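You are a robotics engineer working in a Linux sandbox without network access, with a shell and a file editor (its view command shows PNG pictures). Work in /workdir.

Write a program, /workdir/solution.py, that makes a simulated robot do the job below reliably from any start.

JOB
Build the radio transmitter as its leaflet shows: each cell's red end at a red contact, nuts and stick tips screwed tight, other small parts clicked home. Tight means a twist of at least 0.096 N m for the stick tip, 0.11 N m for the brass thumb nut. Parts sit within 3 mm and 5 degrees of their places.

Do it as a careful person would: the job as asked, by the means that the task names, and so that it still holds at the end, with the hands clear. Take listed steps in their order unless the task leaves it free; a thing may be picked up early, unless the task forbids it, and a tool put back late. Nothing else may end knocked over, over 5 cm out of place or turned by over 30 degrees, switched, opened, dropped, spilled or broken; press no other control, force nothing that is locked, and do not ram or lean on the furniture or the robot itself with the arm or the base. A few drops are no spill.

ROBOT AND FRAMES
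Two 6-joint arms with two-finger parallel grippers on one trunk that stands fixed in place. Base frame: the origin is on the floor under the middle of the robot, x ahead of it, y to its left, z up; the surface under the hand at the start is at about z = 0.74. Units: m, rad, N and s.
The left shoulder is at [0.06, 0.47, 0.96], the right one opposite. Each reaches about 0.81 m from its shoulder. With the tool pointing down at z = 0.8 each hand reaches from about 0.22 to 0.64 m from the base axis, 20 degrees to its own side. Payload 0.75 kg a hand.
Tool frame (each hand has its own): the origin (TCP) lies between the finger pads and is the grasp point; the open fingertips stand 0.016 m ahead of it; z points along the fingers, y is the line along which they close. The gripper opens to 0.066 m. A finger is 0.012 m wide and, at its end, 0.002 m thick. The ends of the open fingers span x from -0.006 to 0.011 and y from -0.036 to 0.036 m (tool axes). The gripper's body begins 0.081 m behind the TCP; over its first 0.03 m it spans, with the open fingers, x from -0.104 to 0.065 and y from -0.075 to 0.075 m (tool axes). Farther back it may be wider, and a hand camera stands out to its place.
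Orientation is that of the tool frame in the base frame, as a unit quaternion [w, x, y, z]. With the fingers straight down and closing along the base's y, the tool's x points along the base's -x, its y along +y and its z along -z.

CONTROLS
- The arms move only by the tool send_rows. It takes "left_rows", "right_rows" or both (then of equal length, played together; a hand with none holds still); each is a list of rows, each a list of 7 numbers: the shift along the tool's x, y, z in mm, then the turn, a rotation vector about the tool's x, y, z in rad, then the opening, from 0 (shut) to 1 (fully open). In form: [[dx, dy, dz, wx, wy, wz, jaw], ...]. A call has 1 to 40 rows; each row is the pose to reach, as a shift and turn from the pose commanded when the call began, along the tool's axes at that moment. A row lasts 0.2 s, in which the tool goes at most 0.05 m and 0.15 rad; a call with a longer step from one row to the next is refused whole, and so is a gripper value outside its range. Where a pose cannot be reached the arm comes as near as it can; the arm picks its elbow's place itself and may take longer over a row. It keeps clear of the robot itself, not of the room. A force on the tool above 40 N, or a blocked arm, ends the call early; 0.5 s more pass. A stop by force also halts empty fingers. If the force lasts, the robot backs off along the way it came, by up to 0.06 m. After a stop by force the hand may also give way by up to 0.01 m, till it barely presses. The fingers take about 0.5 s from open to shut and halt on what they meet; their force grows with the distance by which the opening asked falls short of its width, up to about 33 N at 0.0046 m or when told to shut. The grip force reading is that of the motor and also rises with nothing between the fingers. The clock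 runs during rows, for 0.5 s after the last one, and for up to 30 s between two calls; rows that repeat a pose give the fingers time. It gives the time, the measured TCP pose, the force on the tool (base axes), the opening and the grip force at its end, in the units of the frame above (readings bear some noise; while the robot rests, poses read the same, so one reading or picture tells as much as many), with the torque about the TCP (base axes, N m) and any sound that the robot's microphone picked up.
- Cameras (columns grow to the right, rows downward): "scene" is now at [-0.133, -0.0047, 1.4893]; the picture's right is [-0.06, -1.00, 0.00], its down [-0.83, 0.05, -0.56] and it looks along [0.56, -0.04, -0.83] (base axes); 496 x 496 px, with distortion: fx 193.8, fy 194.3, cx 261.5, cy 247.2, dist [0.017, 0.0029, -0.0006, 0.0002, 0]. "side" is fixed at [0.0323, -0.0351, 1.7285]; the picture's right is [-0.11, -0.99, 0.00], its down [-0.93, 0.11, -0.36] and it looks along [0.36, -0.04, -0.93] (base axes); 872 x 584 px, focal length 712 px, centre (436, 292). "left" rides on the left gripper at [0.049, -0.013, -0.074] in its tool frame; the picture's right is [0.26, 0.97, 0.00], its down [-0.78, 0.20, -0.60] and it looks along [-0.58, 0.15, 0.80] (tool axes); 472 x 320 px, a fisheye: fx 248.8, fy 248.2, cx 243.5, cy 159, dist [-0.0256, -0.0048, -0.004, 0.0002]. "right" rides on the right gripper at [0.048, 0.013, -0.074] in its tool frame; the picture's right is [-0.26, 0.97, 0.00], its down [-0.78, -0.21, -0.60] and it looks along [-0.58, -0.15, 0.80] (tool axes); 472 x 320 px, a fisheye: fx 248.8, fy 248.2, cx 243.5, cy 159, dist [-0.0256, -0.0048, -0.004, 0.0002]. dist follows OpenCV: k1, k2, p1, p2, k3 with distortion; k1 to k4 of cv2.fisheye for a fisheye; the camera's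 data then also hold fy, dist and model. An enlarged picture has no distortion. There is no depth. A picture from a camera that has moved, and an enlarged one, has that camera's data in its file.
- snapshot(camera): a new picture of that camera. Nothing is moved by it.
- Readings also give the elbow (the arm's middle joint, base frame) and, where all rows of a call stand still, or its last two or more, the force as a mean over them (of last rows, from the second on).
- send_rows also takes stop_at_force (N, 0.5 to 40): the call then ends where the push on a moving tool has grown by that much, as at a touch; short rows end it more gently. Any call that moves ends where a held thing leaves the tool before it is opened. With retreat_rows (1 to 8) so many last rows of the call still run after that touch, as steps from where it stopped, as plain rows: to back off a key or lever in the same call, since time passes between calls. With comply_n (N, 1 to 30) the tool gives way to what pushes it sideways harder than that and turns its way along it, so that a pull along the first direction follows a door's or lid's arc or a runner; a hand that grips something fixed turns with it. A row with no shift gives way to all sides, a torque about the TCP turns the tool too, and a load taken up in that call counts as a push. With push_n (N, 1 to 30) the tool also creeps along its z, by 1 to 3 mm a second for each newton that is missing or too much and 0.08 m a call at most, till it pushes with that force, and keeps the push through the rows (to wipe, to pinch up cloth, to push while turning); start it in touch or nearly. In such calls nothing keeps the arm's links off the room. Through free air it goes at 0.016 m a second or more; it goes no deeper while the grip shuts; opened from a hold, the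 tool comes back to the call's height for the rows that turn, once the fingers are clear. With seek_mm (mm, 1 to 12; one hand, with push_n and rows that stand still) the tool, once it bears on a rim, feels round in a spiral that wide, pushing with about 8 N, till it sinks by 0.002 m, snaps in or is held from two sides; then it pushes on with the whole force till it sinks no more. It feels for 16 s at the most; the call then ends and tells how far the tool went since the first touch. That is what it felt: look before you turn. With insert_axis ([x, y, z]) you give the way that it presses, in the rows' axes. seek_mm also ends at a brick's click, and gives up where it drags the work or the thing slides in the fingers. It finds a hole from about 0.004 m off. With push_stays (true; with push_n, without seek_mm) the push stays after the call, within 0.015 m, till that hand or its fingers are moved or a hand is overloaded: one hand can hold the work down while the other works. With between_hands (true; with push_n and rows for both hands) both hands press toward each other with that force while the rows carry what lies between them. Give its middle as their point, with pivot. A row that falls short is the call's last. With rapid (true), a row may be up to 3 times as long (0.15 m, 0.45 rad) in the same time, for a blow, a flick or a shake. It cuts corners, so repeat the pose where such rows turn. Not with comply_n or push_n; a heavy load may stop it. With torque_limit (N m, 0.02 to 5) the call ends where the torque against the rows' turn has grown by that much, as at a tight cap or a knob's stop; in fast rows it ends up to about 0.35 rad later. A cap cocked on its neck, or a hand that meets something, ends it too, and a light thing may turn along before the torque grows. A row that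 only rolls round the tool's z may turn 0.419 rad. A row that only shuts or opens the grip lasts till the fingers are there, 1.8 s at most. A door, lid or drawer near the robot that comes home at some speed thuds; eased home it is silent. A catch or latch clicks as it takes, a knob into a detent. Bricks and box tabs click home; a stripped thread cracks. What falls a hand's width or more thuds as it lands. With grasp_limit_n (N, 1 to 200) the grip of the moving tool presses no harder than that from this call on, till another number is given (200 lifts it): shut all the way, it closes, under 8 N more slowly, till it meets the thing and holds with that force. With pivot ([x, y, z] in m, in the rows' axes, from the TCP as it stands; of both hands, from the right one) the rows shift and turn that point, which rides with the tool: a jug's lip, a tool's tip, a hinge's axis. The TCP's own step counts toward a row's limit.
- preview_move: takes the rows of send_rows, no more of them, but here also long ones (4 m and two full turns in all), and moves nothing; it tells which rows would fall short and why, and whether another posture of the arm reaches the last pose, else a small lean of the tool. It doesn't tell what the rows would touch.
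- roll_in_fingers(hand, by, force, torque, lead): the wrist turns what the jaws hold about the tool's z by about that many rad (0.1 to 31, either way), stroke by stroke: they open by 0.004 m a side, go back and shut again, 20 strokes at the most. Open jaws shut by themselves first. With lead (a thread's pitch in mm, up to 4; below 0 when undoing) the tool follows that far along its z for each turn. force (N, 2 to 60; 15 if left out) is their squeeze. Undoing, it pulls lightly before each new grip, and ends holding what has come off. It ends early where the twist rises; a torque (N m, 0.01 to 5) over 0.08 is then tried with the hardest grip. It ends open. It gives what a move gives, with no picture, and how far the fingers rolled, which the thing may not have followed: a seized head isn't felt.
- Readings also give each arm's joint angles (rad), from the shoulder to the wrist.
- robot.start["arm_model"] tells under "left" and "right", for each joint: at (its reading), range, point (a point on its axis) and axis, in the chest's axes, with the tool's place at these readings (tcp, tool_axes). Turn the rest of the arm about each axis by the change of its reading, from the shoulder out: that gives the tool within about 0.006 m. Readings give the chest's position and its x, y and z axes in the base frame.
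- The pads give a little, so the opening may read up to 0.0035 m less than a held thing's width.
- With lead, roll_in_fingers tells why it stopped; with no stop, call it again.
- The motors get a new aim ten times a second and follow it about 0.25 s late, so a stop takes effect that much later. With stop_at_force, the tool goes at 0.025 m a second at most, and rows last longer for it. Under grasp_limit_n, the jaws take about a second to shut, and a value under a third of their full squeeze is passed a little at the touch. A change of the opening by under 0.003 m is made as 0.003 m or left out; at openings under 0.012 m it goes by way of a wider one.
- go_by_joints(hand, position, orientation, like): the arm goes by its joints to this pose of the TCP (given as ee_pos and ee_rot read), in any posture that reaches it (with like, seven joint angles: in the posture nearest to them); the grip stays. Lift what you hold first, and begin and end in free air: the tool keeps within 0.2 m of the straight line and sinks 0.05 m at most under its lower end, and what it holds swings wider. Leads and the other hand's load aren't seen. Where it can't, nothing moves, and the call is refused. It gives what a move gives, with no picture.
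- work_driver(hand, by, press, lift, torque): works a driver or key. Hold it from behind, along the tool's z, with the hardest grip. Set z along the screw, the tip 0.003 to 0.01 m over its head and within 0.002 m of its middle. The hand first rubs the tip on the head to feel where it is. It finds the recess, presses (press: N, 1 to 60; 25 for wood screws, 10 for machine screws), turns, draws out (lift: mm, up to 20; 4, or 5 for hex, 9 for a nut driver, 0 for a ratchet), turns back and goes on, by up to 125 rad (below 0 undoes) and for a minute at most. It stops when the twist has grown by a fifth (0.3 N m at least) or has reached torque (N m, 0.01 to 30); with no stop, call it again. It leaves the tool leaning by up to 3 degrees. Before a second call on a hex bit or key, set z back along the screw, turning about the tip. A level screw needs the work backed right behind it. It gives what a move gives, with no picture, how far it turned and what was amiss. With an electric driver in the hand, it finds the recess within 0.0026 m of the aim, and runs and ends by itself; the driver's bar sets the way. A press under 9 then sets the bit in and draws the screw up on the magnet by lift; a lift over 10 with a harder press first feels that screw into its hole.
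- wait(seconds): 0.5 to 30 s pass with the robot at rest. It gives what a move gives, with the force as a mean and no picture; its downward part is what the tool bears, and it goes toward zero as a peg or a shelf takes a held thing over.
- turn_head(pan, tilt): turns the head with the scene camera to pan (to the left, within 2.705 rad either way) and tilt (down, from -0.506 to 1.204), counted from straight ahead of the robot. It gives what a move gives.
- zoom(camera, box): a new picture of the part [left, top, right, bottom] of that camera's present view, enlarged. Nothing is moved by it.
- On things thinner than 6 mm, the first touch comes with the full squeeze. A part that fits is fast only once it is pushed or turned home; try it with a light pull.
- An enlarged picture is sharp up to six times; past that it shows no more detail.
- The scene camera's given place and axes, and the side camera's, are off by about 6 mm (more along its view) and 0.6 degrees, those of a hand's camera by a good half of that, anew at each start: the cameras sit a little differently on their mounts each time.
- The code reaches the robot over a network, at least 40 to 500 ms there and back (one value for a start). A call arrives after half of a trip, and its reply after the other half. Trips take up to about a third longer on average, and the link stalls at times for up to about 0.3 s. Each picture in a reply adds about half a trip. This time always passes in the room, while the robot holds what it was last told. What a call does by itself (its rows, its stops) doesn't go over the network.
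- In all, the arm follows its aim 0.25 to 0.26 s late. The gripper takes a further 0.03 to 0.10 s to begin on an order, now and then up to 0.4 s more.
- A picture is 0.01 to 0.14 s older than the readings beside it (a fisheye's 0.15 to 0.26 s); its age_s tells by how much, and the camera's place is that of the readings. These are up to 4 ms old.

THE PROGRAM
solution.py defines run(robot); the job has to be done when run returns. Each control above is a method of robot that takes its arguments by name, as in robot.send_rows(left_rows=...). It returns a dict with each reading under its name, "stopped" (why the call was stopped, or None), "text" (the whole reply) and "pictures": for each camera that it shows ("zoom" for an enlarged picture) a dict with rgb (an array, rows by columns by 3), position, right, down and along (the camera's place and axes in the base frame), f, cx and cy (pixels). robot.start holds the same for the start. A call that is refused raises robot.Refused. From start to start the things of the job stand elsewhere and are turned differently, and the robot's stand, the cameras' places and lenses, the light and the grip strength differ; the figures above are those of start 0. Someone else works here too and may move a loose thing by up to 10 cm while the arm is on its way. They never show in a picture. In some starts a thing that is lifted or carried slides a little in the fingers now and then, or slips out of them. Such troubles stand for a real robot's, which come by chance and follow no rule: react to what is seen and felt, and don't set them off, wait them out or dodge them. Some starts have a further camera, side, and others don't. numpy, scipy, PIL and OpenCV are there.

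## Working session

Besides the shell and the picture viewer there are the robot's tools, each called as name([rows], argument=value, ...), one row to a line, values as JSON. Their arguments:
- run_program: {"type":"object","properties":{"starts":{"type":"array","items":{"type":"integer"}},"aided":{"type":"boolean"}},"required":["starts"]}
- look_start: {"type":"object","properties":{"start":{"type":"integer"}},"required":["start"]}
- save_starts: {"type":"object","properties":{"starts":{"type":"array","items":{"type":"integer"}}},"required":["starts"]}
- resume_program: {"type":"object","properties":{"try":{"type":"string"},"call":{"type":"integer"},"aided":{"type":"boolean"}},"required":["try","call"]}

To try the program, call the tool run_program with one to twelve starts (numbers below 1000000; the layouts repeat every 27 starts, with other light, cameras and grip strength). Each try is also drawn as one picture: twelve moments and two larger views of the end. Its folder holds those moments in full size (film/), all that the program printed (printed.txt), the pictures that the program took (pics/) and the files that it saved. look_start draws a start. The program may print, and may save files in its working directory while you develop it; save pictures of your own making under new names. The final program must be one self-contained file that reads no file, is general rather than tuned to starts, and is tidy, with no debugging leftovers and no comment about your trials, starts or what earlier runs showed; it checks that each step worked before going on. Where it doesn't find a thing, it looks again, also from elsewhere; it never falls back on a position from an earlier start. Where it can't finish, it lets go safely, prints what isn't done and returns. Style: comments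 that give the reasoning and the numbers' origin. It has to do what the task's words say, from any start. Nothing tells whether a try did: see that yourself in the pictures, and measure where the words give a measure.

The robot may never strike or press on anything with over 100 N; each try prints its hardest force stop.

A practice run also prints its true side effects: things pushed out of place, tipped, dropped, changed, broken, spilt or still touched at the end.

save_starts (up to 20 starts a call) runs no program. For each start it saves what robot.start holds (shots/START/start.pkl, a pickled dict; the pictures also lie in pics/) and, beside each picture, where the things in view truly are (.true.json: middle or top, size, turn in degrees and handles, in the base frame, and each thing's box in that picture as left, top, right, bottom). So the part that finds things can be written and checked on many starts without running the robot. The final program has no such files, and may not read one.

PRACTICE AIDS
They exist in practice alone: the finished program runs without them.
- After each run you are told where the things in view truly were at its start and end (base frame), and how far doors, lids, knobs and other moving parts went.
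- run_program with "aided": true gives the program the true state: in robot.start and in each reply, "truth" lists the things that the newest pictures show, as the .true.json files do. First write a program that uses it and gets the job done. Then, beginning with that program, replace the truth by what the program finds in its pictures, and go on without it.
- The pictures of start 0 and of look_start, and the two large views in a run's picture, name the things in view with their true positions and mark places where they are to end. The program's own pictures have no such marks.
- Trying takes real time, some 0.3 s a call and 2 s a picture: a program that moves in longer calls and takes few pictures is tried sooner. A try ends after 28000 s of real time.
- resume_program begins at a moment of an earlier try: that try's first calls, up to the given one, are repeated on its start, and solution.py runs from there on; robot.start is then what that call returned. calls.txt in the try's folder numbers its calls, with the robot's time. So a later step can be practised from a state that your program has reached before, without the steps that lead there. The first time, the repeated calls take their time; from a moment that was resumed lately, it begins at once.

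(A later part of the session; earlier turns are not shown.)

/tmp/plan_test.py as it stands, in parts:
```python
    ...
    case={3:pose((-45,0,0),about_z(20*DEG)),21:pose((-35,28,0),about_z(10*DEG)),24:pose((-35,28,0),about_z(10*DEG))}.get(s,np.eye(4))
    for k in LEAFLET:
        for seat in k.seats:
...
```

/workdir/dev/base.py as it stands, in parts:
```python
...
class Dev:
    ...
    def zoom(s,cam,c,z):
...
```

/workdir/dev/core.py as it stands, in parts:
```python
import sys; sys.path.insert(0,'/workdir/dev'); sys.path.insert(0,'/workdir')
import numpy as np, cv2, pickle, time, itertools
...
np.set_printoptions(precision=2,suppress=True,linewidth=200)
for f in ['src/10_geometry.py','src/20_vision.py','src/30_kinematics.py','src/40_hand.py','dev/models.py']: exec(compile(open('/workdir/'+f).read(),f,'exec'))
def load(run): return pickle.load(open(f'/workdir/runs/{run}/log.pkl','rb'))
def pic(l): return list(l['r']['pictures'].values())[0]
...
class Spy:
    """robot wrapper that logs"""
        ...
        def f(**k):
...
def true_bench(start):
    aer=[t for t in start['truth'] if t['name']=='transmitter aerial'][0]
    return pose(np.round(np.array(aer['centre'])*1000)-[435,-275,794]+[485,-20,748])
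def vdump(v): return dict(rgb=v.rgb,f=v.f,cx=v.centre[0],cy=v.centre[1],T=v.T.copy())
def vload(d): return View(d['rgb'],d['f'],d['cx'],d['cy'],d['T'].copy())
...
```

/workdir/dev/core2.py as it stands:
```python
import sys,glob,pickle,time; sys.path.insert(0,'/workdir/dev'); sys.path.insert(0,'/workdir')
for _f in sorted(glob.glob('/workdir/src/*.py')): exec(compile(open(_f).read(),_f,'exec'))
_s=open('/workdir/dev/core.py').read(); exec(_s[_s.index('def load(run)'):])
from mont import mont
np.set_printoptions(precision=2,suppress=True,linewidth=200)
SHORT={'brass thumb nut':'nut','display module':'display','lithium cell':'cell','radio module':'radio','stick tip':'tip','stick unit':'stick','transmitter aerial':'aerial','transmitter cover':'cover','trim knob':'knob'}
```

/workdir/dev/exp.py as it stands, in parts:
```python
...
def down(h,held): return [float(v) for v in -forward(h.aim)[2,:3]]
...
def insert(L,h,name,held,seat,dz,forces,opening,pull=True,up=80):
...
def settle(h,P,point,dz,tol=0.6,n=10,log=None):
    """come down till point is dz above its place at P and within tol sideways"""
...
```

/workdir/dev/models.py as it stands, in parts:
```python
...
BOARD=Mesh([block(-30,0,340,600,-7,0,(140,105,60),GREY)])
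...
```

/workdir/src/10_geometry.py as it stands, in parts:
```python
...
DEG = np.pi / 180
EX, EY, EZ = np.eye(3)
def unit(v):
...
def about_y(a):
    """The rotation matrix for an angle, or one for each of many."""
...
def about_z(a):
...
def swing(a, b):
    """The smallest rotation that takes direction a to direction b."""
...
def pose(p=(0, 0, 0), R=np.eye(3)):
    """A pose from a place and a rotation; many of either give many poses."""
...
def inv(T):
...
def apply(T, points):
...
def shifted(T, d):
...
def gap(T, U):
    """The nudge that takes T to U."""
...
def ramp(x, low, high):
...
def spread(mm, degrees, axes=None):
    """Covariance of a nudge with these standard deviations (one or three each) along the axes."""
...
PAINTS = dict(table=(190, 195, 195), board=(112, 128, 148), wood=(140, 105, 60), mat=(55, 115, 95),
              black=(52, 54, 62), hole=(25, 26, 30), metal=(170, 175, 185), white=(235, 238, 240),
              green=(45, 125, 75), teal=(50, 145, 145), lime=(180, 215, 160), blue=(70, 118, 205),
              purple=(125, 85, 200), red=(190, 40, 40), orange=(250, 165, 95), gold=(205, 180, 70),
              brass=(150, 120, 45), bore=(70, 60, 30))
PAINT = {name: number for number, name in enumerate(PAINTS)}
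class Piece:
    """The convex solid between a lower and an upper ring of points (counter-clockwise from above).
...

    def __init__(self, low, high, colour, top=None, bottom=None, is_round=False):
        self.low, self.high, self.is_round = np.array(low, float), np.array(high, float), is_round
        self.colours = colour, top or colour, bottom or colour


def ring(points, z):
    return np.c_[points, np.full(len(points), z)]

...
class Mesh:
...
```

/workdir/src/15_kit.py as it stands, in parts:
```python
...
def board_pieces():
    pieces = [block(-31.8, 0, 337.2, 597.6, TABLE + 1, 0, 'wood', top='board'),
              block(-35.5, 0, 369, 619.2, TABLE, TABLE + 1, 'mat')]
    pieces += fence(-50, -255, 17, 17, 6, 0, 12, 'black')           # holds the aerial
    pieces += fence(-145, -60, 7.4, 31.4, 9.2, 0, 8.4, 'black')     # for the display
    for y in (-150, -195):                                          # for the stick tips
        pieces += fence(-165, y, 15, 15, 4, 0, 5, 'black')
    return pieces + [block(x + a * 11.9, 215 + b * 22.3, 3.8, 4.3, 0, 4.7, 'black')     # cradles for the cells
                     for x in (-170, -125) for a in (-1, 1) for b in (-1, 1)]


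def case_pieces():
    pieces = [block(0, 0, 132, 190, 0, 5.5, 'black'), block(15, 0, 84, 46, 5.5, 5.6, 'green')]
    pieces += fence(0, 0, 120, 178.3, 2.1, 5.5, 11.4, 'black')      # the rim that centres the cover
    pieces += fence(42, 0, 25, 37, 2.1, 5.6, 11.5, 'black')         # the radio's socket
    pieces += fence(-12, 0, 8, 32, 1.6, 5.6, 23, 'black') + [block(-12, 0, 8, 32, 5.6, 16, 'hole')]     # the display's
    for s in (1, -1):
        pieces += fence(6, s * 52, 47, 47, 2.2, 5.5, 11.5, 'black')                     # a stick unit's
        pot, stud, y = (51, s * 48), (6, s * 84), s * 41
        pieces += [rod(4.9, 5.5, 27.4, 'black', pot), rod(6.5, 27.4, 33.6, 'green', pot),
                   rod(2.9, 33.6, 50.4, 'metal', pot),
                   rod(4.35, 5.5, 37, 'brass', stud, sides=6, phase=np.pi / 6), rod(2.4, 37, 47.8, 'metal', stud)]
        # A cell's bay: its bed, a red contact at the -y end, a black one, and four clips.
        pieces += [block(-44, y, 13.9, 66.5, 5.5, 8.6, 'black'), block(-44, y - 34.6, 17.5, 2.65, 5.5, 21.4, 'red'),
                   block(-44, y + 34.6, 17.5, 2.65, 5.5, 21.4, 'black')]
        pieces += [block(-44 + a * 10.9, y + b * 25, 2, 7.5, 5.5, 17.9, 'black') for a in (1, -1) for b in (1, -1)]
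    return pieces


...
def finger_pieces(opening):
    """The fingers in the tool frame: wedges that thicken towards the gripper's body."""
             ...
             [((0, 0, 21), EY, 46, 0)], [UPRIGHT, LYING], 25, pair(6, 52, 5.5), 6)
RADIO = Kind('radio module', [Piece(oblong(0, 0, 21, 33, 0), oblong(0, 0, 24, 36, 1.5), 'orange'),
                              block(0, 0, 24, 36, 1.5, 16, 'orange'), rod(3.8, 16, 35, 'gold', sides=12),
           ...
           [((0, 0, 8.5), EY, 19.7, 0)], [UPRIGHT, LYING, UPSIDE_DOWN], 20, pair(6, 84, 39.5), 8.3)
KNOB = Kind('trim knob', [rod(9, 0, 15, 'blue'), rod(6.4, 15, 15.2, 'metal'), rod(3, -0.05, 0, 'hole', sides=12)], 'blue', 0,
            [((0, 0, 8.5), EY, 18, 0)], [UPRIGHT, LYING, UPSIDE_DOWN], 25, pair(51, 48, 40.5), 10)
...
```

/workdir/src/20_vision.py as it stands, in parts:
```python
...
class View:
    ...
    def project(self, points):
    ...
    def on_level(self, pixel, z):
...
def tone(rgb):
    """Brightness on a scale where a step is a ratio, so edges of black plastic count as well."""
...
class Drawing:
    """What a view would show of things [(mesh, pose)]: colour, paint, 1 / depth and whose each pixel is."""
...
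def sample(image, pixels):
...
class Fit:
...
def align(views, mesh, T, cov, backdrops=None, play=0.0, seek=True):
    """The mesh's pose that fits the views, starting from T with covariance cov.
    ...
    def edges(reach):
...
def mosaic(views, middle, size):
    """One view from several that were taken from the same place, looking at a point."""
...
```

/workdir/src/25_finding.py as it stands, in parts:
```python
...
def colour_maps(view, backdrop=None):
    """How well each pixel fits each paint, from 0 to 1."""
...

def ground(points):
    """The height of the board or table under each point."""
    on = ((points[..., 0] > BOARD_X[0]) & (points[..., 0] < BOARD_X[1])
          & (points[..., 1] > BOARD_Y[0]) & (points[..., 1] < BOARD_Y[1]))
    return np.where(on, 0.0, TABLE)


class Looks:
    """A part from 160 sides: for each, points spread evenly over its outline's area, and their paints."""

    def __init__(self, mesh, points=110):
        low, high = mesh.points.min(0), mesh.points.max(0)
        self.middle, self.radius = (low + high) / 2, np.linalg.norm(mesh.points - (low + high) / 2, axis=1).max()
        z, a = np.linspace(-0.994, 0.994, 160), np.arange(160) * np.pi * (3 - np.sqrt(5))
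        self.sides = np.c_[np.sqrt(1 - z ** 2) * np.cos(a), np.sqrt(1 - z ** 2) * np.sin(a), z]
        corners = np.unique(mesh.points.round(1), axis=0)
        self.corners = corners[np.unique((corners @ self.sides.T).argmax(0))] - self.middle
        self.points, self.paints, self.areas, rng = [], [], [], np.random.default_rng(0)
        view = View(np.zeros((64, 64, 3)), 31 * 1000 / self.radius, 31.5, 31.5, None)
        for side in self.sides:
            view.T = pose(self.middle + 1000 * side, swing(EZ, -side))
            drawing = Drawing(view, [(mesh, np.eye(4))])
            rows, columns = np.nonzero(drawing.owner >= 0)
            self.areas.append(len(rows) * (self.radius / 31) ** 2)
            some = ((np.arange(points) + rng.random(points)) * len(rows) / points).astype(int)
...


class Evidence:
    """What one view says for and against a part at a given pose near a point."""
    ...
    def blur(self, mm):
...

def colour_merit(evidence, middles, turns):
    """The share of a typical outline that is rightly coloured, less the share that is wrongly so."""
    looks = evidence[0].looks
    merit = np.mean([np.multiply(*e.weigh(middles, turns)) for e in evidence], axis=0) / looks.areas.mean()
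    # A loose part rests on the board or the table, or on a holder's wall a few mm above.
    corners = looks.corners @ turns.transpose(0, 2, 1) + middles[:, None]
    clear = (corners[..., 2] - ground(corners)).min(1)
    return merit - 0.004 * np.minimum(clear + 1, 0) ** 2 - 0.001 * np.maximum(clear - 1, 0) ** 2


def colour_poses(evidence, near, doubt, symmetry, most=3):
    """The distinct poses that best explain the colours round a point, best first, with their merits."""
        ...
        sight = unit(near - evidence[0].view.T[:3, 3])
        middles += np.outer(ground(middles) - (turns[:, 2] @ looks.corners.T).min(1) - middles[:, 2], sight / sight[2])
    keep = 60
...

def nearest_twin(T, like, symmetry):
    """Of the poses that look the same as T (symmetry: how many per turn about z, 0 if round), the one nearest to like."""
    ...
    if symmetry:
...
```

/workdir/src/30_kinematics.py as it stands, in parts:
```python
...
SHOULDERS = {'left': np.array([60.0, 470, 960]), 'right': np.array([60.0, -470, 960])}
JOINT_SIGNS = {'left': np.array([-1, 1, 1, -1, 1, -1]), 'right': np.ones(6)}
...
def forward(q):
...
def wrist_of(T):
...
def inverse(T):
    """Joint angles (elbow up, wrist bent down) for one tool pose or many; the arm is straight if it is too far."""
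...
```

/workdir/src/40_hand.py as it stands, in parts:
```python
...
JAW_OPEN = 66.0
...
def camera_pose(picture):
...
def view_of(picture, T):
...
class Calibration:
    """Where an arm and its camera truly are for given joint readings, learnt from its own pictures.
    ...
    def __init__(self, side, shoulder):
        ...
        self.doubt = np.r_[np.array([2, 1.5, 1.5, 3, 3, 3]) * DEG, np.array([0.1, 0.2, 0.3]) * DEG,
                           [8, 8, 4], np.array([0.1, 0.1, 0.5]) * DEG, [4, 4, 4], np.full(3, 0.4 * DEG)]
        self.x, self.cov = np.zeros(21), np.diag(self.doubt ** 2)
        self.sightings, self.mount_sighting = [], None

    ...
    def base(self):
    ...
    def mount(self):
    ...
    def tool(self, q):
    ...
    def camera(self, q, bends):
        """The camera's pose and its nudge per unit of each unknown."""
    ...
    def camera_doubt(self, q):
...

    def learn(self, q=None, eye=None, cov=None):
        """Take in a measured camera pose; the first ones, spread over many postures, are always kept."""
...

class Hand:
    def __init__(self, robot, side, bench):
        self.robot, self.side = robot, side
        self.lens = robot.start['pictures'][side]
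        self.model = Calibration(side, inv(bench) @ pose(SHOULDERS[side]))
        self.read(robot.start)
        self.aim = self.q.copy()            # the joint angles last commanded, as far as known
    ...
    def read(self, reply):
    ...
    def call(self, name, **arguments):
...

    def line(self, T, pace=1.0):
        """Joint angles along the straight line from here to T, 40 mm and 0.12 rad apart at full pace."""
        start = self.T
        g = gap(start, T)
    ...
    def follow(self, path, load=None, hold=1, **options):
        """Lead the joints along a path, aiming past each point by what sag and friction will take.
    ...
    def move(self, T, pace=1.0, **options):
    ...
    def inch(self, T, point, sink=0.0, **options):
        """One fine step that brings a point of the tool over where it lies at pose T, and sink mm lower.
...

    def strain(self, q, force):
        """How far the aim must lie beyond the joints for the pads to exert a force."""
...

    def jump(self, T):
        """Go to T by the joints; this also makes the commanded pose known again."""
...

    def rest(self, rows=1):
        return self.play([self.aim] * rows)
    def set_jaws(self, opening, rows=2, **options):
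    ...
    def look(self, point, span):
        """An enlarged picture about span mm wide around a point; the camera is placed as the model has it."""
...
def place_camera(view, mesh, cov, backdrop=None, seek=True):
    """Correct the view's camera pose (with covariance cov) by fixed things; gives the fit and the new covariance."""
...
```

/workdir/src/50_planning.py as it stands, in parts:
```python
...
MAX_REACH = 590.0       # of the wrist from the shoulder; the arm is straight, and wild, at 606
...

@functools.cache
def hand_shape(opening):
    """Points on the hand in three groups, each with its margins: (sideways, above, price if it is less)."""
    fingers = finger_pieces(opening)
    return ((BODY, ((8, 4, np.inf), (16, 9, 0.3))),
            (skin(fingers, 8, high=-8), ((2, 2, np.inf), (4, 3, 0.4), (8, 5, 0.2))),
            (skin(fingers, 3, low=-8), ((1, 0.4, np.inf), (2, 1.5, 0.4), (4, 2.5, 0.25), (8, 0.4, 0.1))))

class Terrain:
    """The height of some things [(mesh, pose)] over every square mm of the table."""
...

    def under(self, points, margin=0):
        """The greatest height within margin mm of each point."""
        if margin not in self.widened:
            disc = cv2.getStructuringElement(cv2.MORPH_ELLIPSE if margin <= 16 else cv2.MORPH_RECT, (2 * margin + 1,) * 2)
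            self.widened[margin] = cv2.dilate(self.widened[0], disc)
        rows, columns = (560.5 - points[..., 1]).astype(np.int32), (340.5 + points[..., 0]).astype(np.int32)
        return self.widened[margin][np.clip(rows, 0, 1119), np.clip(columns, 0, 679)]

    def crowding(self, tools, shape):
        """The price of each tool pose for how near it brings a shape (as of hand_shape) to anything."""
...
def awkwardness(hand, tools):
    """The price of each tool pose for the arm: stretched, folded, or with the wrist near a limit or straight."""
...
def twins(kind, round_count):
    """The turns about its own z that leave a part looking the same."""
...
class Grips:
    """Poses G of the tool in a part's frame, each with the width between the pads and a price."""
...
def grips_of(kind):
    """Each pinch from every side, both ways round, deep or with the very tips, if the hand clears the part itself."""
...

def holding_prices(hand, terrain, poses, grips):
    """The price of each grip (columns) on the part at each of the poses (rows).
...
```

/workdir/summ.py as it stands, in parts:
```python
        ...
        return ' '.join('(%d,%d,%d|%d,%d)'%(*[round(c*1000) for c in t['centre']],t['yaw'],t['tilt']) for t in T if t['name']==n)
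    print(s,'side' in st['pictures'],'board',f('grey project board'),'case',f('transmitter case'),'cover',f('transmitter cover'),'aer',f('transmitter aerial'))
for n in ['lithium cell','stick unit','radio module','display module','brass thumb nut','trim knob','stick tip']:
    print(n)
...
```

```bash
cd /workdir && python3 - <<'E'
s=open('src/50_planning.py').read()
a=s.index("def holding_prices"); 
s=s[:a]+'''def holding_prices(hands, terrain, poses, grips):
    """The price for each hand of each grip on the part at each of the poses: an array hands x poses x grips.

    The hand comes straight down with the jaws 2.5 mm wider on each side, so the pads must be about upright.
    """
    upright = -poses[:, 2, :3] @ grips.G[:, :3, 2].T
    askew = np.abs(poses[:, 2, :3] @ grips.G[:, :3, 1].T)
    rows, columns = np.nonzero((upright > np.cos(56 * DEG)) & (askew < np.sin(50 * DEG)))
    tools = poses[rows] @ grips.G[columns]
    arm = np.array([awkwardness(hand, tools) if hand else np.zeros(len(tools)) for hand in hands])
    price = grips.price[columns] + 4 * askew[rows, columns] ** 2 + (np.arccos(upright[rows, columns].clip(0, 1)) / (55 * DEG)) ** 3
    for width in np.unique(grips.width):
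        some = np.flatnonzero(np.isfinite(arm).any(0) & (grips.width[columns] == width))
        price[some] += terrain.crowding(tools[some], hand_shape(round(width + 5)))
    prices = np.full((len(hands), *upright.shape), np.inf, np.float32)
    prices[:, rows, columns] = arm + price
    return prices


def free_spots(terrain, kind, near):
    """Places spread over the bare board that have room for the part, and a price for the lack of more."""
    spots = np.array([(x, y, 0.0) for x in range(-180, 80, 5) for y in range(-270, 280, 5)] + [(*near[:2], 0)])
    room = cv2.distanceTransform((terrain.widened[0] < 0.5).astype(np.uint8), cv2.DIST_L2, 5)[terrain.cells(spots)]
    inset = np.minimum(spots[:, 0] - BOARD_X[0], BOARD_Y[1] - np.abs(spots[:, 1]))
    room = np.minimum(room - 0.9 * kind.radius, 2 * (inset - min(0.6 * kind.radius + 10, 60)))
    # Near the front and the middle both hands reach, from all sides.
    price = 0.6 * ramp(room, 40, 0) + 0.001 * np.hypot(spots[:, 0] + 150, spots[:, 1] - 20)
    chosen = []
    for k in np.argsort(price):
        if room[k] > 0 and len(chosen) < 12 and all(np.hypot(*(spots[k] - spots[j])[:2]) > 55 for j in chosen):
            chosen.append(k)
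    return spots[chosen], price[chosen]


class Plan:
    """The cheapest way for a part to a seat, from any grip: at once, or by way of rests on the board."""

    def __init__(self, hands, terrain, kind, seat, near):
        self.hands, self.terrain, self.kind, self.near, self.grips = hands, terrain, kind, near, grips_of(kind)
        self.poses = seat @ twins(kind, 36)
        self.seats, self.rested = len(self.poses), False
        # Seating is the delicate step, so what is awkward there counts double.
        self.weight, self.remaining = np.full(self.seats, 2.0), np.zeros(self.seats)
        self.onward = 2 * holding_prices(hands, terrain, self.poses, self.grips).min(1)
        self.least = self.onward.min()

    def add_rests(self):
        """Take in the ways to set the part down on the board, and find what remains to be paid from each."""
        kind, self.rested = self.kind, True
        spots, tightness = free_spots(self.terrain, kind, self.near)
        # A part that is let go a little aslant falls upright, which saves the wrist that much of a turn.
        aslant = [(0, kind.rights), (0, -kind.rights)] if kind.rights else []
        if kind.symmetry == 2:
            aslant += [(b, a) for a, b in aslant]
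        turns = Rotation.from_euler('xy', kind.rests + aslant, degrees=True).as_matrix()
        rests = pose([-turn @ kind.middle * (1, 1, 0) - EZ * (kind.corners @ turn[2]).min() for turn in turns], turns)
        yaws = pose(R=about_z(np.arange(0, 360, 30) * DEG))
        poses = pose(spots)[:, None, None, None] @ yaws[:, None] @ rests[:, None, None] @ twins(kind, 2)
        shape, poses = poses.shape[:4], poses.reshape(-1, 4, 4)
        prices = holding_prices(self.hands, self.terrain, poses, self.grips)
        for _ in range(3):
            onward = (prices + self.onward[:, None]).min((0, 2)).reshape(shape).min(3)
            # A part turns a little as it is let go, so a rest is the better for good neighbours.
            onward = np.mean([np.clip(np.roll(onward, k, 2), onward, onward + 2) for k in (-1, 0, 0, 1)], axis=0)
            if not kind.symmetry:
                standing = np.abs(turns[:, 2, 2]) > 0.999
                onward[:, standing] = onward[:, standing].min(2, keepdims=True)
            onward[:, len(kind.rests):] = onward[:, :1] + 0.15
            remaining = np.repeat(1 + onward + tightness[:, None, None], shape[3])
            self.onward = np.minimum(self.onward, (prices + remaining[:, None]).min(1, initial=np.inf))
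        self.poses, self.remaining = np.vstack([self.poses, poses]), np.r_[self.remaining, remaining]
        self.weight = np.r_[self.weight, np.ones(len(poses))]

    def best_grip(self, T, rng):
        """For the part at T: the price of the whole way, the hand, the tool's pose and the grip's width."""
        if not self.kind.symmetry:
            T = nearest_twin(T, pose(R=swing(EZ, T[:3, 2]) @ about_z(np.arctan2(T[1, 2], T[0, 2]))), 0)
        poses = T @ twins(self.kind, 36)
        taking = holding_prices(self.hands, self.terrain, poses, self.grips)
        # A little chance among grips that are about as good keeps a failure from repeating itself.
        taking += 0.25 * rng.random((len(self.hands), 1, len(self.grips.G)))
        if not self.rested and (taking + self.onward[:, None]).min() > taking.min() + self.least + 1.2:
            self.add_rests()
        total = taking + self.onward[:, None]
        side, twin, grip = np.unravel_index(total.argmin(), total.shape)
        return total.min(), self.hands[side], poses[twin] @ self.grips.G[grip], self.grips.width[grip]

    def best_release(self, hand, G, width):
        """For the part as it is held: the price of the rest of the way, its next pose, and whether that is the seat."""
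        held = Grips(G[None], np.array([width]), np.zeros(1))
        total = self.weight * holding_prices([hand], self.terrain, self.poses, held)[0, :, 0] + self.remaining
        if not self.rested and total.min() > self.least + 2:
            self.add_rests()
            return self.best_release(hand, G, width)
        return total.min(), self.poses[total.argmin()], total.argmin() < self.seats


def best_case_place(hands):
    """Where the case lets the hands reach all its seats best; it may move by 5 cm and 30 degrees, less a margin."""
    places = [np.eye(4)] + [pose(about_z(a * DEG) @ (40 * EX), about_z(b * DEG))
                            for a in range(135, 226, 15) for b in (0, -10, 10, -20, 20)]
    prices = np.array([0] + [5 + 3 * abs(T[1, 0]) for T in places[1:]])
    things = [(BOARD, np.eye(4)), (CASE, np.eye(4))]
    for kind in LEAFLET:
        for seat in kind.seats:
            poses, grips = seat @ twins(kind, 24), grips_of(kind)
            price = holding_prices([None], Terrain(things), poses, grips)[0]
            rows, columns = np.nonzero(price < 2.5)
            tools = np.array(places)[:, None] @ poses[rows] @ grips.G[columns]
            seating = 2 * np.min([awkwardness(hand, tools) + price[rows, columns] for hand in hands], axis=(0, 2))
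            prices = prices + np.minimum(seating, 6) ** 2 / 2
            things.append((kind.mesh, seat))
    return places[prices.argmin()], np.sort(prices)[:3], prices[0]
'''
s=s.replace('''        rows, columns = (560.5 - points[..., 1]).astype(np.int32), (340.5 + points[..., 0]).astype(np.int32)
        return self.widened[margin][np.clip(rows, 0, 1119), np.clip(columns, 0, 679)]
''','''        return self.widened[margin][self.cells(points)]
''').replace('''    def under(self''','''    @staticmethod
    def cells(points):
        return (np.clip((560.5 - points[..., 1]).astype(np.int32), 0, 1119),
                np.clip((340.5 + points[..., 0]).astype(np.int32), 0, 679))

    def under(self''')
open('src/50_planning.py','w').write(s)
s=open('/tmp/plan_test.py').read()
a=s.index("    case={"); b=s.index("    for k in LEAFLET")
s=s[:a]+"    case,pp,p0=best_case_place(H) if s in(0,3,21,24,26) else (np.eye(4),0,0)\n    if p0: print('case',case[:2,3],np.arcsin(case[1,0])/DEG,pp,p0,time.time()-t0)\n"+s[b:]
open('/tmp/plan_test.py','w').write(s)
E
(python3 /tmp/plan_test.py 0 3 21 > /tmp/o1 &  python3 /tmp/plan_test.py 24 26 > /tmp/o2; wait); cat /tmp/o1 /tmp/o2
```

```text
case [0. 0.] 0.0 [2.09 6.16 6.18] 2.0853345218813324 4.225680112838745
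0 30s cell 1.1 l7>7 | cell 1.9 l0>0 r7>7 | unit 2.6 r7>7 l37>37 | unit 1.6 r22>22 | module 3.3 r30>37 r29>29 | display 1.5 r25>22 r22>22 | cover 1.7 l35>35 | nut 1.6 r0>0 l7>7 | nut 0.3 r7>7 | knob inf | knob 0.8 r22>22 | tip 3.5 r37>37 l22>22 | tip 0.5 r14>14 | aerial 0.9 r29>29
case [-38.64 -10.35] 0.0 [20.23 21.12 21.76] 79.44565113962202 2.7333242893218994
3 23s cell 2.1 l22>24 | cell 2.5 l14>15 r14>14 | unit 5.9 r37>37 l37>37 | unit 2.0 r37>37 | module 4.8 r7>7 r29>29 | display 3.1 l22>22 r29>29 | cover inf | nut 2.7 r0>20 l29>30 | nut 1.0 r14>14 | knob 4.5 r0>24 l37>37 | knob 2.0 r29>29 | tip 4.1 r37>52 | tip 3.1 r37>37 r22>22 | aerial 2.2 r37>37
case [-38.64 -10.35] 10.0 [7.18 7.35 7.39] 9.24606255301138 2.742353677749634
21 12s cell 1.8 r24>24 | cell 1.5 r17>17 | unit 2.7 r29>29 | unit inf | module inf | display 0.5 r7>7 | cover 3.0 l50>50 | nut 1.5 r29>29 | nut inf | knob 1.9 r29>29 | knob 0.1 r14>14 | tip 3.0 r37>37 r22>22 | tip 0.5 r0>0 | aerial 0.6 r22>22
case [-38.64 -10.35] 10.0 [7.18 7.35 7.39] 9.24606255301138 4.296158313751221
24 21s cell 2.3 r19>0 | cell 2.0 r17>14 | unit 2.9 r29>29 | unit 1.6 r29>29 | module 2.9 l30>37 r22>22 | display 0.3 r14>14 | cover 3.1 l45>45 | nut 1.4 r29>29 | nut 0.1 r0>0 | knob 1.3 r29>29 | knob 0.2 r14>14 | tip 3.2 r30>45 r22>22 | tip 0.3 r0>0 | aerial 0.5 r22>22
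case [0. 0.] 0.0 [1.78 6.24 6.27] 1.776855366996461 2.666379690170288
26 26s cell 1.8 l22>22 | cell 0.8 r0>0 | unit 3.0 r29>29 | unit 2.5 r7>22 | module 3.4 r7>7 r52>37 | display 0.2 r7>7 | cover 5.0 l10>10 l50>50 | nut 1.7 r22>22 | nut 0.5 r0>0 | knob 3.7 l22>42 r29>29 | knob 0.2 r14>14 | tip 1.2 r34>22 | tip 0.2 r0>0 | aerial 0.5 r22>22
```

```bash
cd /workdir && python3 - <<'E'
s=open('src/25_finding.py').read()
a=s.index("def ground(points)"); b=s.index("class Looks")
s=s[:a]+s[b:]
s=s.replace('''class Looks:
    """A part from 160 sides: for each, points spread evenly over its outline's area, and their paints."""

    def __init__(self, mesh, points=110):
        low, high = mesh.points.min(0), mesh.points.max(0)
        self.middle, self.radius = (low + high) / 2, np.linalg.norm(mesh.points - (low + high) / 2, axis=1).max()
''','''@functools.cache
class Looks:
    """A part from 160 sides: for each, points spread evenly over its outline's area, and their paints."""

    def __init__(self, kind, points=110):
        mesh, self.middle, self.radius = kind.mesh, kind.middle, kind.radius
''').replace('''        corners = np.unique(mesh.points.round(1), axis=0)
        self.corners = corners[np.unique((corners @ self.sides.T).argmax(0))] - self.middle
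''','''        self.corners = kind.corners[np.unique((kind.corners @ self.sides.T).argmax(0))] - self.middle
''')
s=s.replace("def colour_merit(evidence, middles, turns):","def colour_merit(evidence, ground, middles, turns):")
s=s.replace('''    # A loose part rests on the board or the table, or on a holder's wall a few mm above.
    corners = looks.corners @ turns.transpose(0, 2, 1) + middles[:, None]
    clear = (corners[..., 2] - ground(corners)).min(1)
    return merit - 0.004 * np.minimum(clear + 1, 0) ** 2 - 0.001 * np.maximum(clear - 1, 0) ** 2
''','''    # A loose part neither sinks into the ground nor floats over it.
    corners = looks.corners @ turns.transpose(0, 2, 1) + middles[:, None]
    sunk = (ground.under(corners, -3) - corners[..., 2]).max(1)
    afloat = (corners[..., 2] - ground.under(corners, 3)).min(1)
    return merit - 0.004 * np.maximum(sunk - 1, 0) ** 2 - 0.002 * np.maximum(afloat - 1, 0) ** 2
''')
s=s.replace("def colour_poses(evidence, near, doubt, symmetry, most=3):","def colour_poses(evidence, ground, near, doubt, symmetry, most=3):")
s=s.replace("np.outer(ground(middles) - (turns","np.outer(ground.under(near, -8) - (turns").replace("colour_merit(evidence, middles, turns)","colour_merit(evidence, ground, middles, turns)")
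s=s.replace('''def nearest_twin(''','''def colour_spots(view, maps, backdrop, ground, kind):
    """Points on the table near which the kind's colour shows and no known thing accounts for it, likeliest first."""
    known = np.isin(backdrop.paint, [PAINT[name] for name in PAINTS if name not in ('table', 'board', 'wood', 'mat')
                                     and (name == kind.colour or kind.colour == 'black')])
    scale = view.f / np.linalg.norm(view.T[:3, 3] - view.on_level(view.centre, 0))
    shown = maps[kind.colour] * (cv2.dilate(known.astype(np.uint8), np.ones((int(4 * scale) | 1,) * 2)) == 0)
    size = scale * min(0.25 * np.sqrt(Looks(kind).areas.mean()), 9)
    # A spot stands out from what is round it, unlike a shirt of the same colour.
    response = cv2.GaussianBlur(shown, (0, 0), size) - cv2.blur(shown, (int(12 * size),) * 2)
    rows, columns = np.nonzero((response > 0.08) & (response == cv2.dilate(response, np.ones((int(4 * size) | 1,) * 2))))
    spots = []
    for k in np.argsort(-response[rows, columns]):
        # The line of sight ends where it comes within half a part's height of the ground.
        line = np.array([view.on_level((columns[k], rows[k]), z) for z in range(70, -10, -2)])
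        spot = line[np.argmax(line[:, 2] - ground.under(line, -8) <= min(kind.middle[2], 25))]
        if -255 < spot[0] < 175 and abs(spot[1]) < 335:
            spots.append(spot)
    return spots


def nearest_twin(''')
open('src/25_finding.py','w').write(s)

s=open('src/50_planning.py').read()
s=s.replace('''        """The greatest height within margin mm of each point."""
        if margin not in self.widened:
            disc = cv2.getStructuringElement(cv2.MORPH_ELLIPSE if margin <= 16 else cv2.MORPH_RECT, (2 * margin + 1,) * 2)
            self.widened[margin] = cv2.dilate(self.widened[0], disc)
''','''        """The greatest height within margin mm of each point; the least for a margin below 0."""
        if margin not in self.widened:
            disc = cv2.getStructuringElement(cv2.MORPH_ELLIPSE, (2 * abs(margin) + 1,) * 2)
            self.widened[margin] = (cv2.dilate if margin > 0 else cv2.erode)(self.widened[0], disc)
''').replace("prices = prices + np.minimum(seating, 6) ** 2 / 2","prices = prices + np.minimum(seating, 15) ** 2 / 2").replace("return places[prices.argmin()], np.sort(prices)[:3], prices[0]","trace('case prices', np.sort(prices)[:3], prices[0])\n    return places[prices.argmin()]")
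open('src/50_planning.py','w').write(s)

s=open('src/10_geometry.py').read()
s=s.replace('''        self.colours = colour, top or colour, bottom or colour
''','''        self.colours = colour, top or colour, bottom or colour

    def moved(self, T):
        return Piece(apply(T, self.low), apply(T, self.high), *self.colours, self.is_round)
''')
open('src/10_geometry.py','w').write(s)

s=open('src/40_hand.py').read()
s=s.replace("[8, 8, 4], np.array([0.1, 0.1, 0.5]) * DEG","[12, 12, 4], np.array([0.1, 0.1, 0.7]) * DEG")
s=s.replace("self.sightings, self.mount_sighting = [], None","self.sightings = []")
a=s.index("    def learn("); b=s.index("class Hand:")
s=s[:a]+'''    def learn(self, q, eye, cov):
        """Take in a measured camera pose."""
        # The readings themselves scatter by about 0.35 mm and 0.06 degrees.
        self.sightings.append((q, self.bends(q), eye, np.linalg.inv(cov + spread(0.35, 0.06))))
        for _ in range(4):
            information = np.diag(self.doubt ** -2.0)
            pull = -information @ self.x
            for joints, bends, seen, weight in self.sightings:
                expected, rate = self.camera(joints, bends)
                miss = gap(expected, seen)
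                weight = weight / (1 + miss @ weight @ miss / 30)
                information += rate.T @ weight @ rate
                pull += rate.T @ weight @ miss
            self.cov = np.linalg.inv(information)
            self.x = self.x + self.cov @ pull


'''+s[b:]
s=s.replace('''    def __init__(self, robot, side, bench):
        self.robot, self.side = robot, side
        self.lens = robot.start['pictures'][side]
        self.model = Calibration(side, inv(bench) @ pose(SHOULDERS[side]))
''','''    def __init__(self, robot, side):
        self.robot, self.side = robot, side
        self.lens = robot.start['pictures'][side]
        self.model = Calibration(side, pose(SHOULDERS[side]))
''')
a=s.index("    def jump("); b=s.index("    def rest(")
s=s[:a]+'''    def jump(self, q):
        """Go to a posture by the joints; this also makes the commanded pose known again."""
        goal = forward(q)
        x, y, z, w = Rotation.from_matrix(goal[:3, :3]).as_quat()
        self.call('go_by_joints', hand=self.side, position=[float(v) for v in (goal[:3, 3] + SHOULDERS[self.side]) / 1000],
                  orientation=[float(v) for v in (w, x, y, z)],
                  like=[float(v) for v in np.insert(q * JOINT_SIGNS[self.side], 2, 0)])
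        self.aim, self.way = q, np.zeros(6)

'''+s[b:]
s=s.replace('''    def line(self, T, pace=1.0):
        """Joint angles along the straight line from here to T, 40 mm and 0.12 rad apart at full pace."""
''','''    def line(self, T, pace=1.0):
        """Joint angles along the straight line from here to T, 40 mm and 0.12 rad apart at full pace."""
''')
s=s.replace('''    def strain(self, q, force):''','''    def settle(self, T, point, height, tolerance):
        """Come down till a point of the tool is height mm over its place at T, and within tolerance sideways."""
        self.move(shifted(T, (height + 7) * EZ), 0.5)
        for step in range(14):
            miss = apply(self.T, point) - apply(T, point) - height * EZ
            if miss[2] < 1 and (np.hypot(*miss[:2]) < tolerance or step > 8):
                break
            self.inch(T, point, min(miss[2], 2.5) if miss[2] >= 1 else 0)
        trace('settled', step, miss)

    def strain(self, q, force):''')
open('src/40_hand.py','w').write(s)
E
cat > src/60_bench.py <<'E'
# ----------------------------------------------------------------------------------------------
# The bench: what is known to be where, how it is looked at, and how the arms get about over it.
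# ----------------------------------------------------------------------------------------------

BOARD_TOP = 748.0       # the table's height, as given, and the board's thickness
# Over the table's ends, in front of the shoulders, the arms hide nothing from the head camera.
PARKED = {side: inverse(pose((275, -s * 30, 50), np.diag([-1.0, 1, -1]))) for side, s in (('left', 1), ('right', -1))}
SIGHT = unit([0, -0.3, 1])      # a hand camera looks at things in its picture's upper half, clear of the fingers
IDENTITY = np.eye(4)


class Trouble(Exception):
    """Something did not go as it should; the step is begun again with a fresh look."""


@dataclass(eq=False)
class Part:
    kind: Kind
    T: np.ndarray

    @property
    def middle(self):
        return apply(self.T, self.kind.middle)


@dataclass
class Shot:
    """A view with its colour maps and a drawing of the known things in it."""
    view: View
    backdrop: Drawing

    def __post_init__(self):
        self.maps = colour_maps(self.view, self.backdrop)

    def evidence(self, kind, near):
        return Evidence(self.view, self.maps, self.backdrop, Looks(kind), near)


class Bench:
    def __init__(self, robot):
        self.robot, self.rng = robot, np.random.default_rng(0)
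        self.hands = [Hand(robot, side) for side in SHOULDERS]
        self.case, self.fitted, self.loose = IDENTITY, [], []       # fitted parts have poses in the case's frame
        self.head = IDENTITY                                        # from the head camera's told pose to its true one

    # ---- what is known ----

    def assembly(self):
        return Mesh(CASE.pieces + [piece.moved(part.T) for part in self.fitted for piece in part.kind.pieces])

    def things(self, without=None):
        return ([(BOARD, IDENTITY), (CASE, self.case)] + [(part.kind.mesh, self.case @ part.T) for part in self.fitted]
                + [(part.kind.mesh, part.T) for part in self.loose if part is not without])

    def terrain(self, without=None):
        return Terrain(self.things(without) + [(SURROUNDINGS, IDENTITY)])

    def ground(self):
        """What a loose part can rest on."""
        return Terrain(self.things()[:2 + len(self.fitted)])

    # ---- getting about ----

    def travel(self, hand, goal, terrain, load=None):
        """Straight up as far as is needed, across by the joints, and straight down. load: a held part's corners."""
        points = np.vstack([points[::2] for points, _ in hand_shape(round(hand.width))] + ([] if load is None else [load]))
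        for level in (0, 70, 100, 130, 170, 210, 260):
            ends = [self.raised(hand, T, level) for T in (hand.T, goal)]
            first, last = (hand.model.joints(T) for T in ends)
            path = np.linspace(first, last, int(np.abs(last - first).max() / 0.04) + 2)
            # The arm trails its aim and cuts corners by about a centimetre.
            if not terrain.crowding(np.array([hand.model.tool(q) for q in path]), [(points, [(16, 14, 1)])]).any():
                break
        if ends[0][2, 3] > hand.T[2, 3] + 1:
            hand.move(ends[0], 0.6)
        reply = hand.follow([last])
        if not reply['stopped'] and ends[1][2, 3] > goal[2, 3] + 1:
            reply = hand.move(goal, 0.6)
        if reply['stopped']:
            raise Trouble(f'the {hand.side} arm was stopped on its way ({reply["stopped"]})')

    @staticmethod
    def raised(hand, T, level):
        """T lifted to a level, and drawn towards the shoulder if it would be out of reach there."""
        if level <= T[2, 3]:
            return T
        T = shifted(T, (level - T[2, 3]) * EZ)
        wrist = wrist_of(T) - hand.model.base[:3, 3]
        return shifted(T, -unit(wrist * (1, 1, 0)) * 1.1 * max(np.linalg.norm(wrist) - MAX_REACH - 5, 0))

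    def park(self, but=None):
        for hand in self.hands:
            if hand is not but and np.abs(hand.aim - PARKED[hand.side]).max() > 0.001:
                self.travel(hand, hand.model.tool(PARKED[hand.side]), self.terrain())
                hand.jump(PARKED[hand.side])
                hand.set_jaws(JAW_OPEN)

    def go_to_view(self, hand, terrain, point, size, before=(), nearest=170, least_slant=28, margin=22):
        """Bring the camera to where it sees a thing of this radius well, from another side than the views before."""
        n, rng = 2500, self.rng
        slant = rng.uniform(0, 50 * DEG, n)
        towards = about_z(rng.uniform(0, 2 * np.pi, n)) @ about_y(slant)
        eyes = point + rng.uniform(nearest, nearest + 70, n)[:, None] * towards[..., 2]
        tools = pose(eyes, towards @ about_z(rng.uniform(0, 2 * np.pi, n)) @ swing(SIGHT, -EZ)) @ inv(hand.model.mount)
        # From straight above the hand would shade the thing, and its top would glare.
        price = awkwardness(hand, tools) + 2 * ramp(slant, least_slant * DEG, (least_slant - 25) * DEG)
        price += np.linalg.norm(eyes - point, axis=1) / 200
        for view in before:
            price += 1.5 * ramp(towards[..., 2] @ unit(view.T[:3, 3] - point), np.cos(60 * DEG), 1)
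            price += 0.2 * (tools[:, :3, :3] @ hand.model.mount[:3, 0]) @ view.T[:3, 0] / len(before)
        for offset in size * np.array([EX, -EX, EY, -EY]) / 2:
            line = point + offset + np.arange(size, 140, 2)[:, None] * towards[:, None, :, 2]
            price += 0.8 * (terrain.under(line) > line[..., 2]).any(1)
        some = np.flatnonzero(np.isfinite(price))
        points = np.vstack([points[::2] for points, _ in hand_shape(round(JAW_OPEN))])
        price[some] += terrain.crowding(tools[some], [(points, [(margin, margin, np.inf)])])
        if not np.isfinite(price.min()):
            raise Trouble(f'the {hand.side} camera cannot get a view')
        self.park(but=hand)
        self.travel(hand, tools[price.argmin()], self.terrain())
        hand.rest(2)

    def shot(self, hand, point, span, without=None):
        view = hand.look(point, span)
        return Shot(view, Drawing(view, self.things(without) + [(fingers(hand.width), hand.T)]))

    # ---- the head camera ----

    def zoom_on(self, lens, xs, ys):
        """An enlarged picture of a patch of the bench; lens is any picture taken from the head's present place."""
        pixels = view_of(lens, self.head @ camera_pose(lens)).project(list(itertools.product(xs, ys, (0, 60))))
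        size = np.array(lens['rgb'].shape[1::-1])
        half = np.clip(np.ptp(pixels, axis=0).max() / 2, size[0] / 12, size.min() / 2)
        middle = np.clip((pixels.min(0) + pixels.max(0)) / 2, half, size - half)
        picture = self.robot.zoom(camera='scene', box=[float(v) for v in (*(middle - half), *(middle + half))])['pictures']['zoom']
        return view_of(picture, self.head @ camera_pose(picture))

    def panorama(self):
        tiles = [self.zoom_on(self.lens, (-260, 180), (y - 135, y + 135)) for y in (-230, 0, 230)]
        return mosaic(tiles, np.array([-60.0, 0, 0]), (1100, 560))

    def find_board(self):
        """Sets the bench frame from the dark case on the grey board, and places the head camera by their edges."""
        for hand in self.hands:
            hand.jump(PARKED[hand.side])
        mesh = Mesh(BOARD.pieces + CASE.pieces)
        for pan, tilt in ((0, 0.95), (0, 0.8), (0.3, 0.95), (-0.3, 0.95)):
            self.robot.turn_head(pan=pan, tilt=tilt)
            self.lens = self.robot.snapshot(camera='scene')['pictures']['scene']
            self.head = pose((0, 0, -BOARD_TOP))
            view = self.zoom_on(self.lens, (100, 850), (-550, 550))
            self.head = inv(match_from_above(view, mesh)) @ self.head
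            view = self.panorama()
            told = inv(self.head) @ view.T
            for doubt in (spread([12, 12, 8], 1.5), spread(2, 0.3)):
                fit = align([view], mesh, IDENTITY, doubt)
                view.T = inv(fit.T) @ view.T
            trace('board', fit.match, fit.count)
            if fit.match > 0.45:
                self.head = view.T @ inv(told)
                # The board is level and at a known height, whatever the head's told pose makes of it.
                origin = apply(inv(self.head), np.zeros(3))
                origin += (origin - told[:3, 3]) * (BOARD_TOP - origin[2]) / (origin[2] - told[2, 3])
                return pose(origin, about_z(-np.arctan2(self.head[1, 0], self.head[0, 0])))
        raise Trouble('the board and the case are not to be seen')

    # ---- calibration ----

    def calibrate(self, hand, frame):
        """Measure the arm on the case from many sides; till then it may be 2 cm from where it reads."""
        hand.model = Calibration(hand.side, inv(frame) @ pose(SHOULDERS[hand.side]))
        mesh, views, middle = Mesh(BOARD.pieces + CASE.pieces), [], np.array([0, 0, 15.0])
        for attempt in range(20):
            known = len(hand.model.sightings)
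            # Every third view takes in the holders too, which steadies the arm's figures far from the case.
            aside = np.array([-100, 110 if hand.side == 'left' else -110, 0]) * (known % 3 == 2)
            self.go_to_view(hand, self.terrain(), middle + aside, 60, views, 195, 15, 50 if known < 2 else 30)
            view = hand.look(middle + 0.6 * aside, 330 if aside.any() else 240)
            doubt = hand.model.camera_doubt(hand.q)
            for shape, cov, seek in ((CASE, doubt, True), (mesh, spread(3, 1), False)):
                others = [(part.kind.mesh, part.T) for part in self.loose] + [(BOARD, IDENTITY)] * seek
                backdrop = Drawing(view, others + [(fingers(hand.width), view.T @ inv(hand.model.mount))])
                fit = place_camera(view, shape, cov, backdrop, seek)
                view.T = fit.T
            trace('calib', hand.side, fit.match, fit.count, gap(hand.T @ hand.model.mount, fit.T)[:3])
            if fit.match > 0.55:
                hand.model.learn(hand.q, fit.T, fit.cov)
                views.append(view)
            if len(views) == 10:
                return
        raise Trouble(f'the {hand.side} camera does not make out the case')

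    # ---- finding loose parts ----

    def missing(self, kind):
        return len(kind.seats) - sum(part.kind is kind for part in self.fitted)

    def overview(self):
        """With the arms aside, find the case and all loose parts anew in the head camera."""
        self.park()
        view, mesh = self.panorama(), self.assembly()
        backdrop = Drawing(view, [(BOARD, IDENTITY)])
        fit = align([view], mesh, self.case, spread([3, 3, 0.3], [0.1, 0.1, 2]), [backdrop])
        if fit.match < 0.45:
            found = align([view], mesh, match_from_above(view, mesh, 40), spread([8, 8, 0.3], [0.1, 0.1, 4]), [backdrop])
            fit = max(fit, found, key=lambda f: f.match)
        trace('overview case', fit.match, gap(self.case, fit.T))
        if np.abs(apply(fit.T, CASE.points) - apply(self.case, CASE.points)).max() > 3 and fit.match > 0.45:
            self.case = fit.T
        self.take_stock(view)
        self.overhead = view

    def take_stock(self, view, kinds=(COVER, CELL, RADIO, DISPLAY, STICK, AERIAL, KNOB, NUT, TIP), extra=()):
        """Bring the list of loose parts up to date from one view; large parts first, as they hide small ones."""
        ground, before = self.ground(), self.loose
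        self.loose = [part for part in before if part.kind not in kinds]
        shot = Shot(view, Drawing(view, self.things() + list(extra)))
        for kind in kinds:
            def weigh(part):
                return colour_merit([shot.evidence(kind, part.middle)], ground, part.middle[None], part.T[None, :3, :3])[0]

            wanted, old = self.missing(kind), [part for part in before if part.kind is kind]
            found = [(weigh(part) + 0.15, part) for part in old]
            if sum(merit > 0.6 for merit, _ in found) < wanted:
                for spot in colour_spots(view, shot.maps, shot.backdrop, ground, kind)[:wanted + 3]:
                    doubt = 0.5 * kind.radius + 3
                    T, merit = colour_poses([shot.evidence(kind, spot)], ground, spot, doubt, kind.symmetry, 1)[0]
                    found.append((merit, Part(kind, T)))
            trace('stock', kind.name, [(round(float(m), 2), p.middle.round().tolist()) for m, p in found])
            kept = []
            for merit, part in sorted(found, key=lambda f: -f[0]):
                # A part that is merely hidden scores nothing either way, and stays on the list.
                if merit > 0.1 and len(kept) < wanted and all(np.linalg.norm(part.middle - p.middle) > kind.radius for p in kept):
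                    kept.append(part)
            self.loose += kept
            shot.backdrop = Drawing(view, [(kind.mesh, part.T) for part in kept], shot.backdrop)

    def measure(self, part, hand):
        """The part's exact pose, from several sides with a hand camera."""
        kind, ground, terrain, shots = part.kind, self.ground(), self.terrain(part), []
        for count in range(1, 5):
            self.go_to_view(hand, terrain, part.middle, min(kind.radius, 30), [s.view for s in shots], 165 + 0.4 * kind.radius)
            shots.append(self.shot(hand, part.middle, 2 * kind.radius + 55, part))
            if count < 3:
                continue
            overhead = Shot(self.overhead, Drawing(self.overhead, self.things(part)))
            trace.keep('measure', kind=kind.name, shots=shots + [overhead], T=part.T, things=self.things(part), side=hand.side)
            return


@functools.cache
def fingers_at(opening):
    return Mesh(finger_pieces(opening))


def fingers(opening):
    return fingers_at(round(opening * 2) / 2)


def match_from_above(view, mesh, turn=12):
    """The rough pose of a large thing lying on the level z = 0, by its light and dark, within turn degrees."""
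    def from_above(image, middle, half, yaw=0.0):
        steps = [np.arange(-h, h + 1, 4.0) for h in half]
        points = np.stack([*np.meshgrid(*steps, indexing='ij'), np.zeros((len(steps[0]), len(steps[1])))], -1)
        return tone(sample(image, view.project(apply(pose(middle, about_z(yaw)), points))))

    middle, half = view.on_level(view.centre, 0), 4 * np.ceil(np.abs(mesh.points[:, :2]).max(0) / 4 + 4)
    template = from_above(cv2.GaussianBlur(Drawing(view, [(mesh, pose(middle))]).rgb, (0, 0), 1.5), middle, half)
    found = []
    for yaw in np.arange(-turn, turn + 1, 2) * DEG:
        scores = cv2.matchTemplate(from_above(cv2.GaussianBlur(view.smooth, (0, 0), 1.5), middle, half + 200, yaw),
                                   template, cv2.TM_CCOEFF_NORMED)
        offset = 4.0 * np.array(np.unravel_index(scores.argmax(), scores.shape)) - 200
        found.append((scores.max(), pose(middle, about_z(yaw)) @ pose((*offset, 0))))
    trace('from above', max(f[0] for f in found))
    return max(found, key=lambda f: f[0])[1]
E
cat > dev/core2.py <<'E'
import sys,glob,pickle,time,os; sys.path.insert(0,'/workdir/dev'); sys.path.insert(0,'/workdir')
import numpy as np
np.set_printoptions(precision=2,suppress=True,linewidth=200)
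class Trace:
    def __init__(s): s.out=[]; s.quiet=(); s.calls=lambda:0
    def __call__(s,*a):
        if a[0] in s.quiet: return
        print('%4d'%s.calls(),*[('%.2f'%x if isinstance(x,(float,np.floating)) else x) for x in a])
    def keep(s,tag,**k):
        def conv(x):
            if isinstance(x,View): return dict(view=vdump(x))
            if isinstance(x,Shot): return dict(view=vdump(x.view))
            if isinstance(x,Kind): return dict(kind=x.name)
            if isinstance(x,Mesh):
                for n,m in named().items():
                    if m is x: return dict(mesh=n)
                return dict(pieces=[p.__dict__ for p in x.pieces])
            if isinstance(x,(list,tuple)): return [conv(y) for y in x]
            return x
        s.out.append(dict(tag=tag,call=s.calls(),**{a:conv(b) for a,b in k.items()}))
trace=Trace()
for _f in sorted(glob.glob('/workdir/src/*.py')): exec(compile(open(_f).read(),_f,'exec'))
_s=open('/workdir/dev/core.py').read(); exec(_s[_s.index('def load(run)'):])
from mont import mont
KINDS={k.name:k for k in LEAFLET}
TRUTH={'lithium cell':CELL,'stick unit':STICK,'radio module':RADIO,'display module':DISPLAY,'transmitter cover':COVER,'brass thumb nut':NUT,'trim knob':KNOB,'stick tip':TIP,'transmitter aerial':AERIAL}
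def named(): return dict(board=BOARD,case=CASE,**{k.name:k.mesh for k in LEAFLET})
def unconv(x):
    if isinstance(x,dict) and len(x)==1:
        (k,v),=x.items()
        if k=='view': return vload(v)
        if k=='kind': return KINDS[v]
        if k=='mesh': return named()[v]
        if k=='pieces': return Mesh([Piece(p['low'],p['high'],*p['colours'],p['is_round']) for p in v])
    if isinstance(x,list): return [unconv(y) for y in x]
    return x
def kept(run,*tags):
    d=glob.glob(f'/workdir/runs/{run}*/log.pkl'); assert len(d)==1,d
    return [{k:unconv(v) for k,v in o.items()} for o in pickle.load(open(d[0],'rb'))['out'] if not tags or o['tag'] in tags]
def origin_of(start): return np.array([485,-20,748.])+[*{3:(100,0),21:(50,-50),24:(50,-50),26:(0,-50)}.get(start%27,(0,0)),0]
def this_start(): return int(os.getcwd().split('start')[-1].split('_')[0])
def dump_state(B):
    d={k:v for k,v in B.__dict__.items() if k not in('robot','hands','fitted','loose','overhead')}
    d['hands']=[{**{a:b for a,b in h.__dict__.items() if a not in('robot','reply')},'model':dict(h.model.__dict__)} for h in B.hands]
    for n in('fitted','loose'): d[n]=[{**p.__dict__,'kind':p.kind.name} for p in getattr(B,n)]
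    if hasattr(B,'overhead'): d['overhead']=vdump(B.overhead)
    return pickle.dumps(d)
def load_state(cls,robot,blob):
    d=pickle.loads(blob); B=cls.__new__(cls); B.__dict__.update(d); B.robot=robot; B.hands=[]
    for e in d['hands']:
        h=Hand.__new__(Hand); h.__dict__.update(e); h.robot=robot; h.model=Calibration.__new__(Calibration); h.model.__dict__.update(e['model']); B.hands.append(h)
    for n in('fitted','loose'): setattr(B,n,[Part(**{**p,'kind':KINDS[p['kind']]}) for p in d[n]])
    if 'overhead' in d: B.overhead=vload(d['overhead'])
    return B
def dev(cls,resume=None):
    """resume=(run,call)"""
    def deco(f):
        def run(robot):
            R=Spy(robot); c0=resume[1] if resume else 0; trace.calls=lambda:c0+len(R.log); states={}
            B=load_state(cls,R,pickle.load(open(glob.glob(f'/workdir/runs/{resume[0]}*/states.pkl')[0],'rb'))[c0]) if resume else cls(R)
            def mark(txt=''): states[trace.calls()]=dump_state(B); print('== state',trace.calls(),txt)
            trace.mark=mark; t0=time.time()
            try: f(B)
            finally:
                pickle.dump(states,open('states.pkl','wb')); pickle.dump(dict(out=trace.out,log=R.log),open('log.pkl','wb')); print('calls',trace.calls(),'real %.0f s'%(time.time()-t0))
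        return run
    return deco
E
cat > solution.py <<'E'
exec(open('/workdir/dev/core2.py').read())
@dev(Bench)
def run(B):
    frame=B.find_board(); o=origin_of(this_start()); print('frame err',frame[:3,3]-o,np.arcsin(frame[1,0])/DEG)
    for h in B.hands: h.model=Calibration(h.side,inv(frame)@pose(SHOULDERS[h.side]))
    B.overview(); trace.keep('overview',view=B.overhead,things=B.things(),truth=B.robot.truth,o=o)
    for h in B.hands: B.calibrate(h,frame)
    trace.mark('calibrated')
    for p in sorted(B.loose,key=lambda p:p.middle[1]):
        B.measure(p,B.hands[int(p.middle[1]<20)]); trace.out[-1].update(truth=B.robot.truth,o=o)
E
```

```text
(no output)
```

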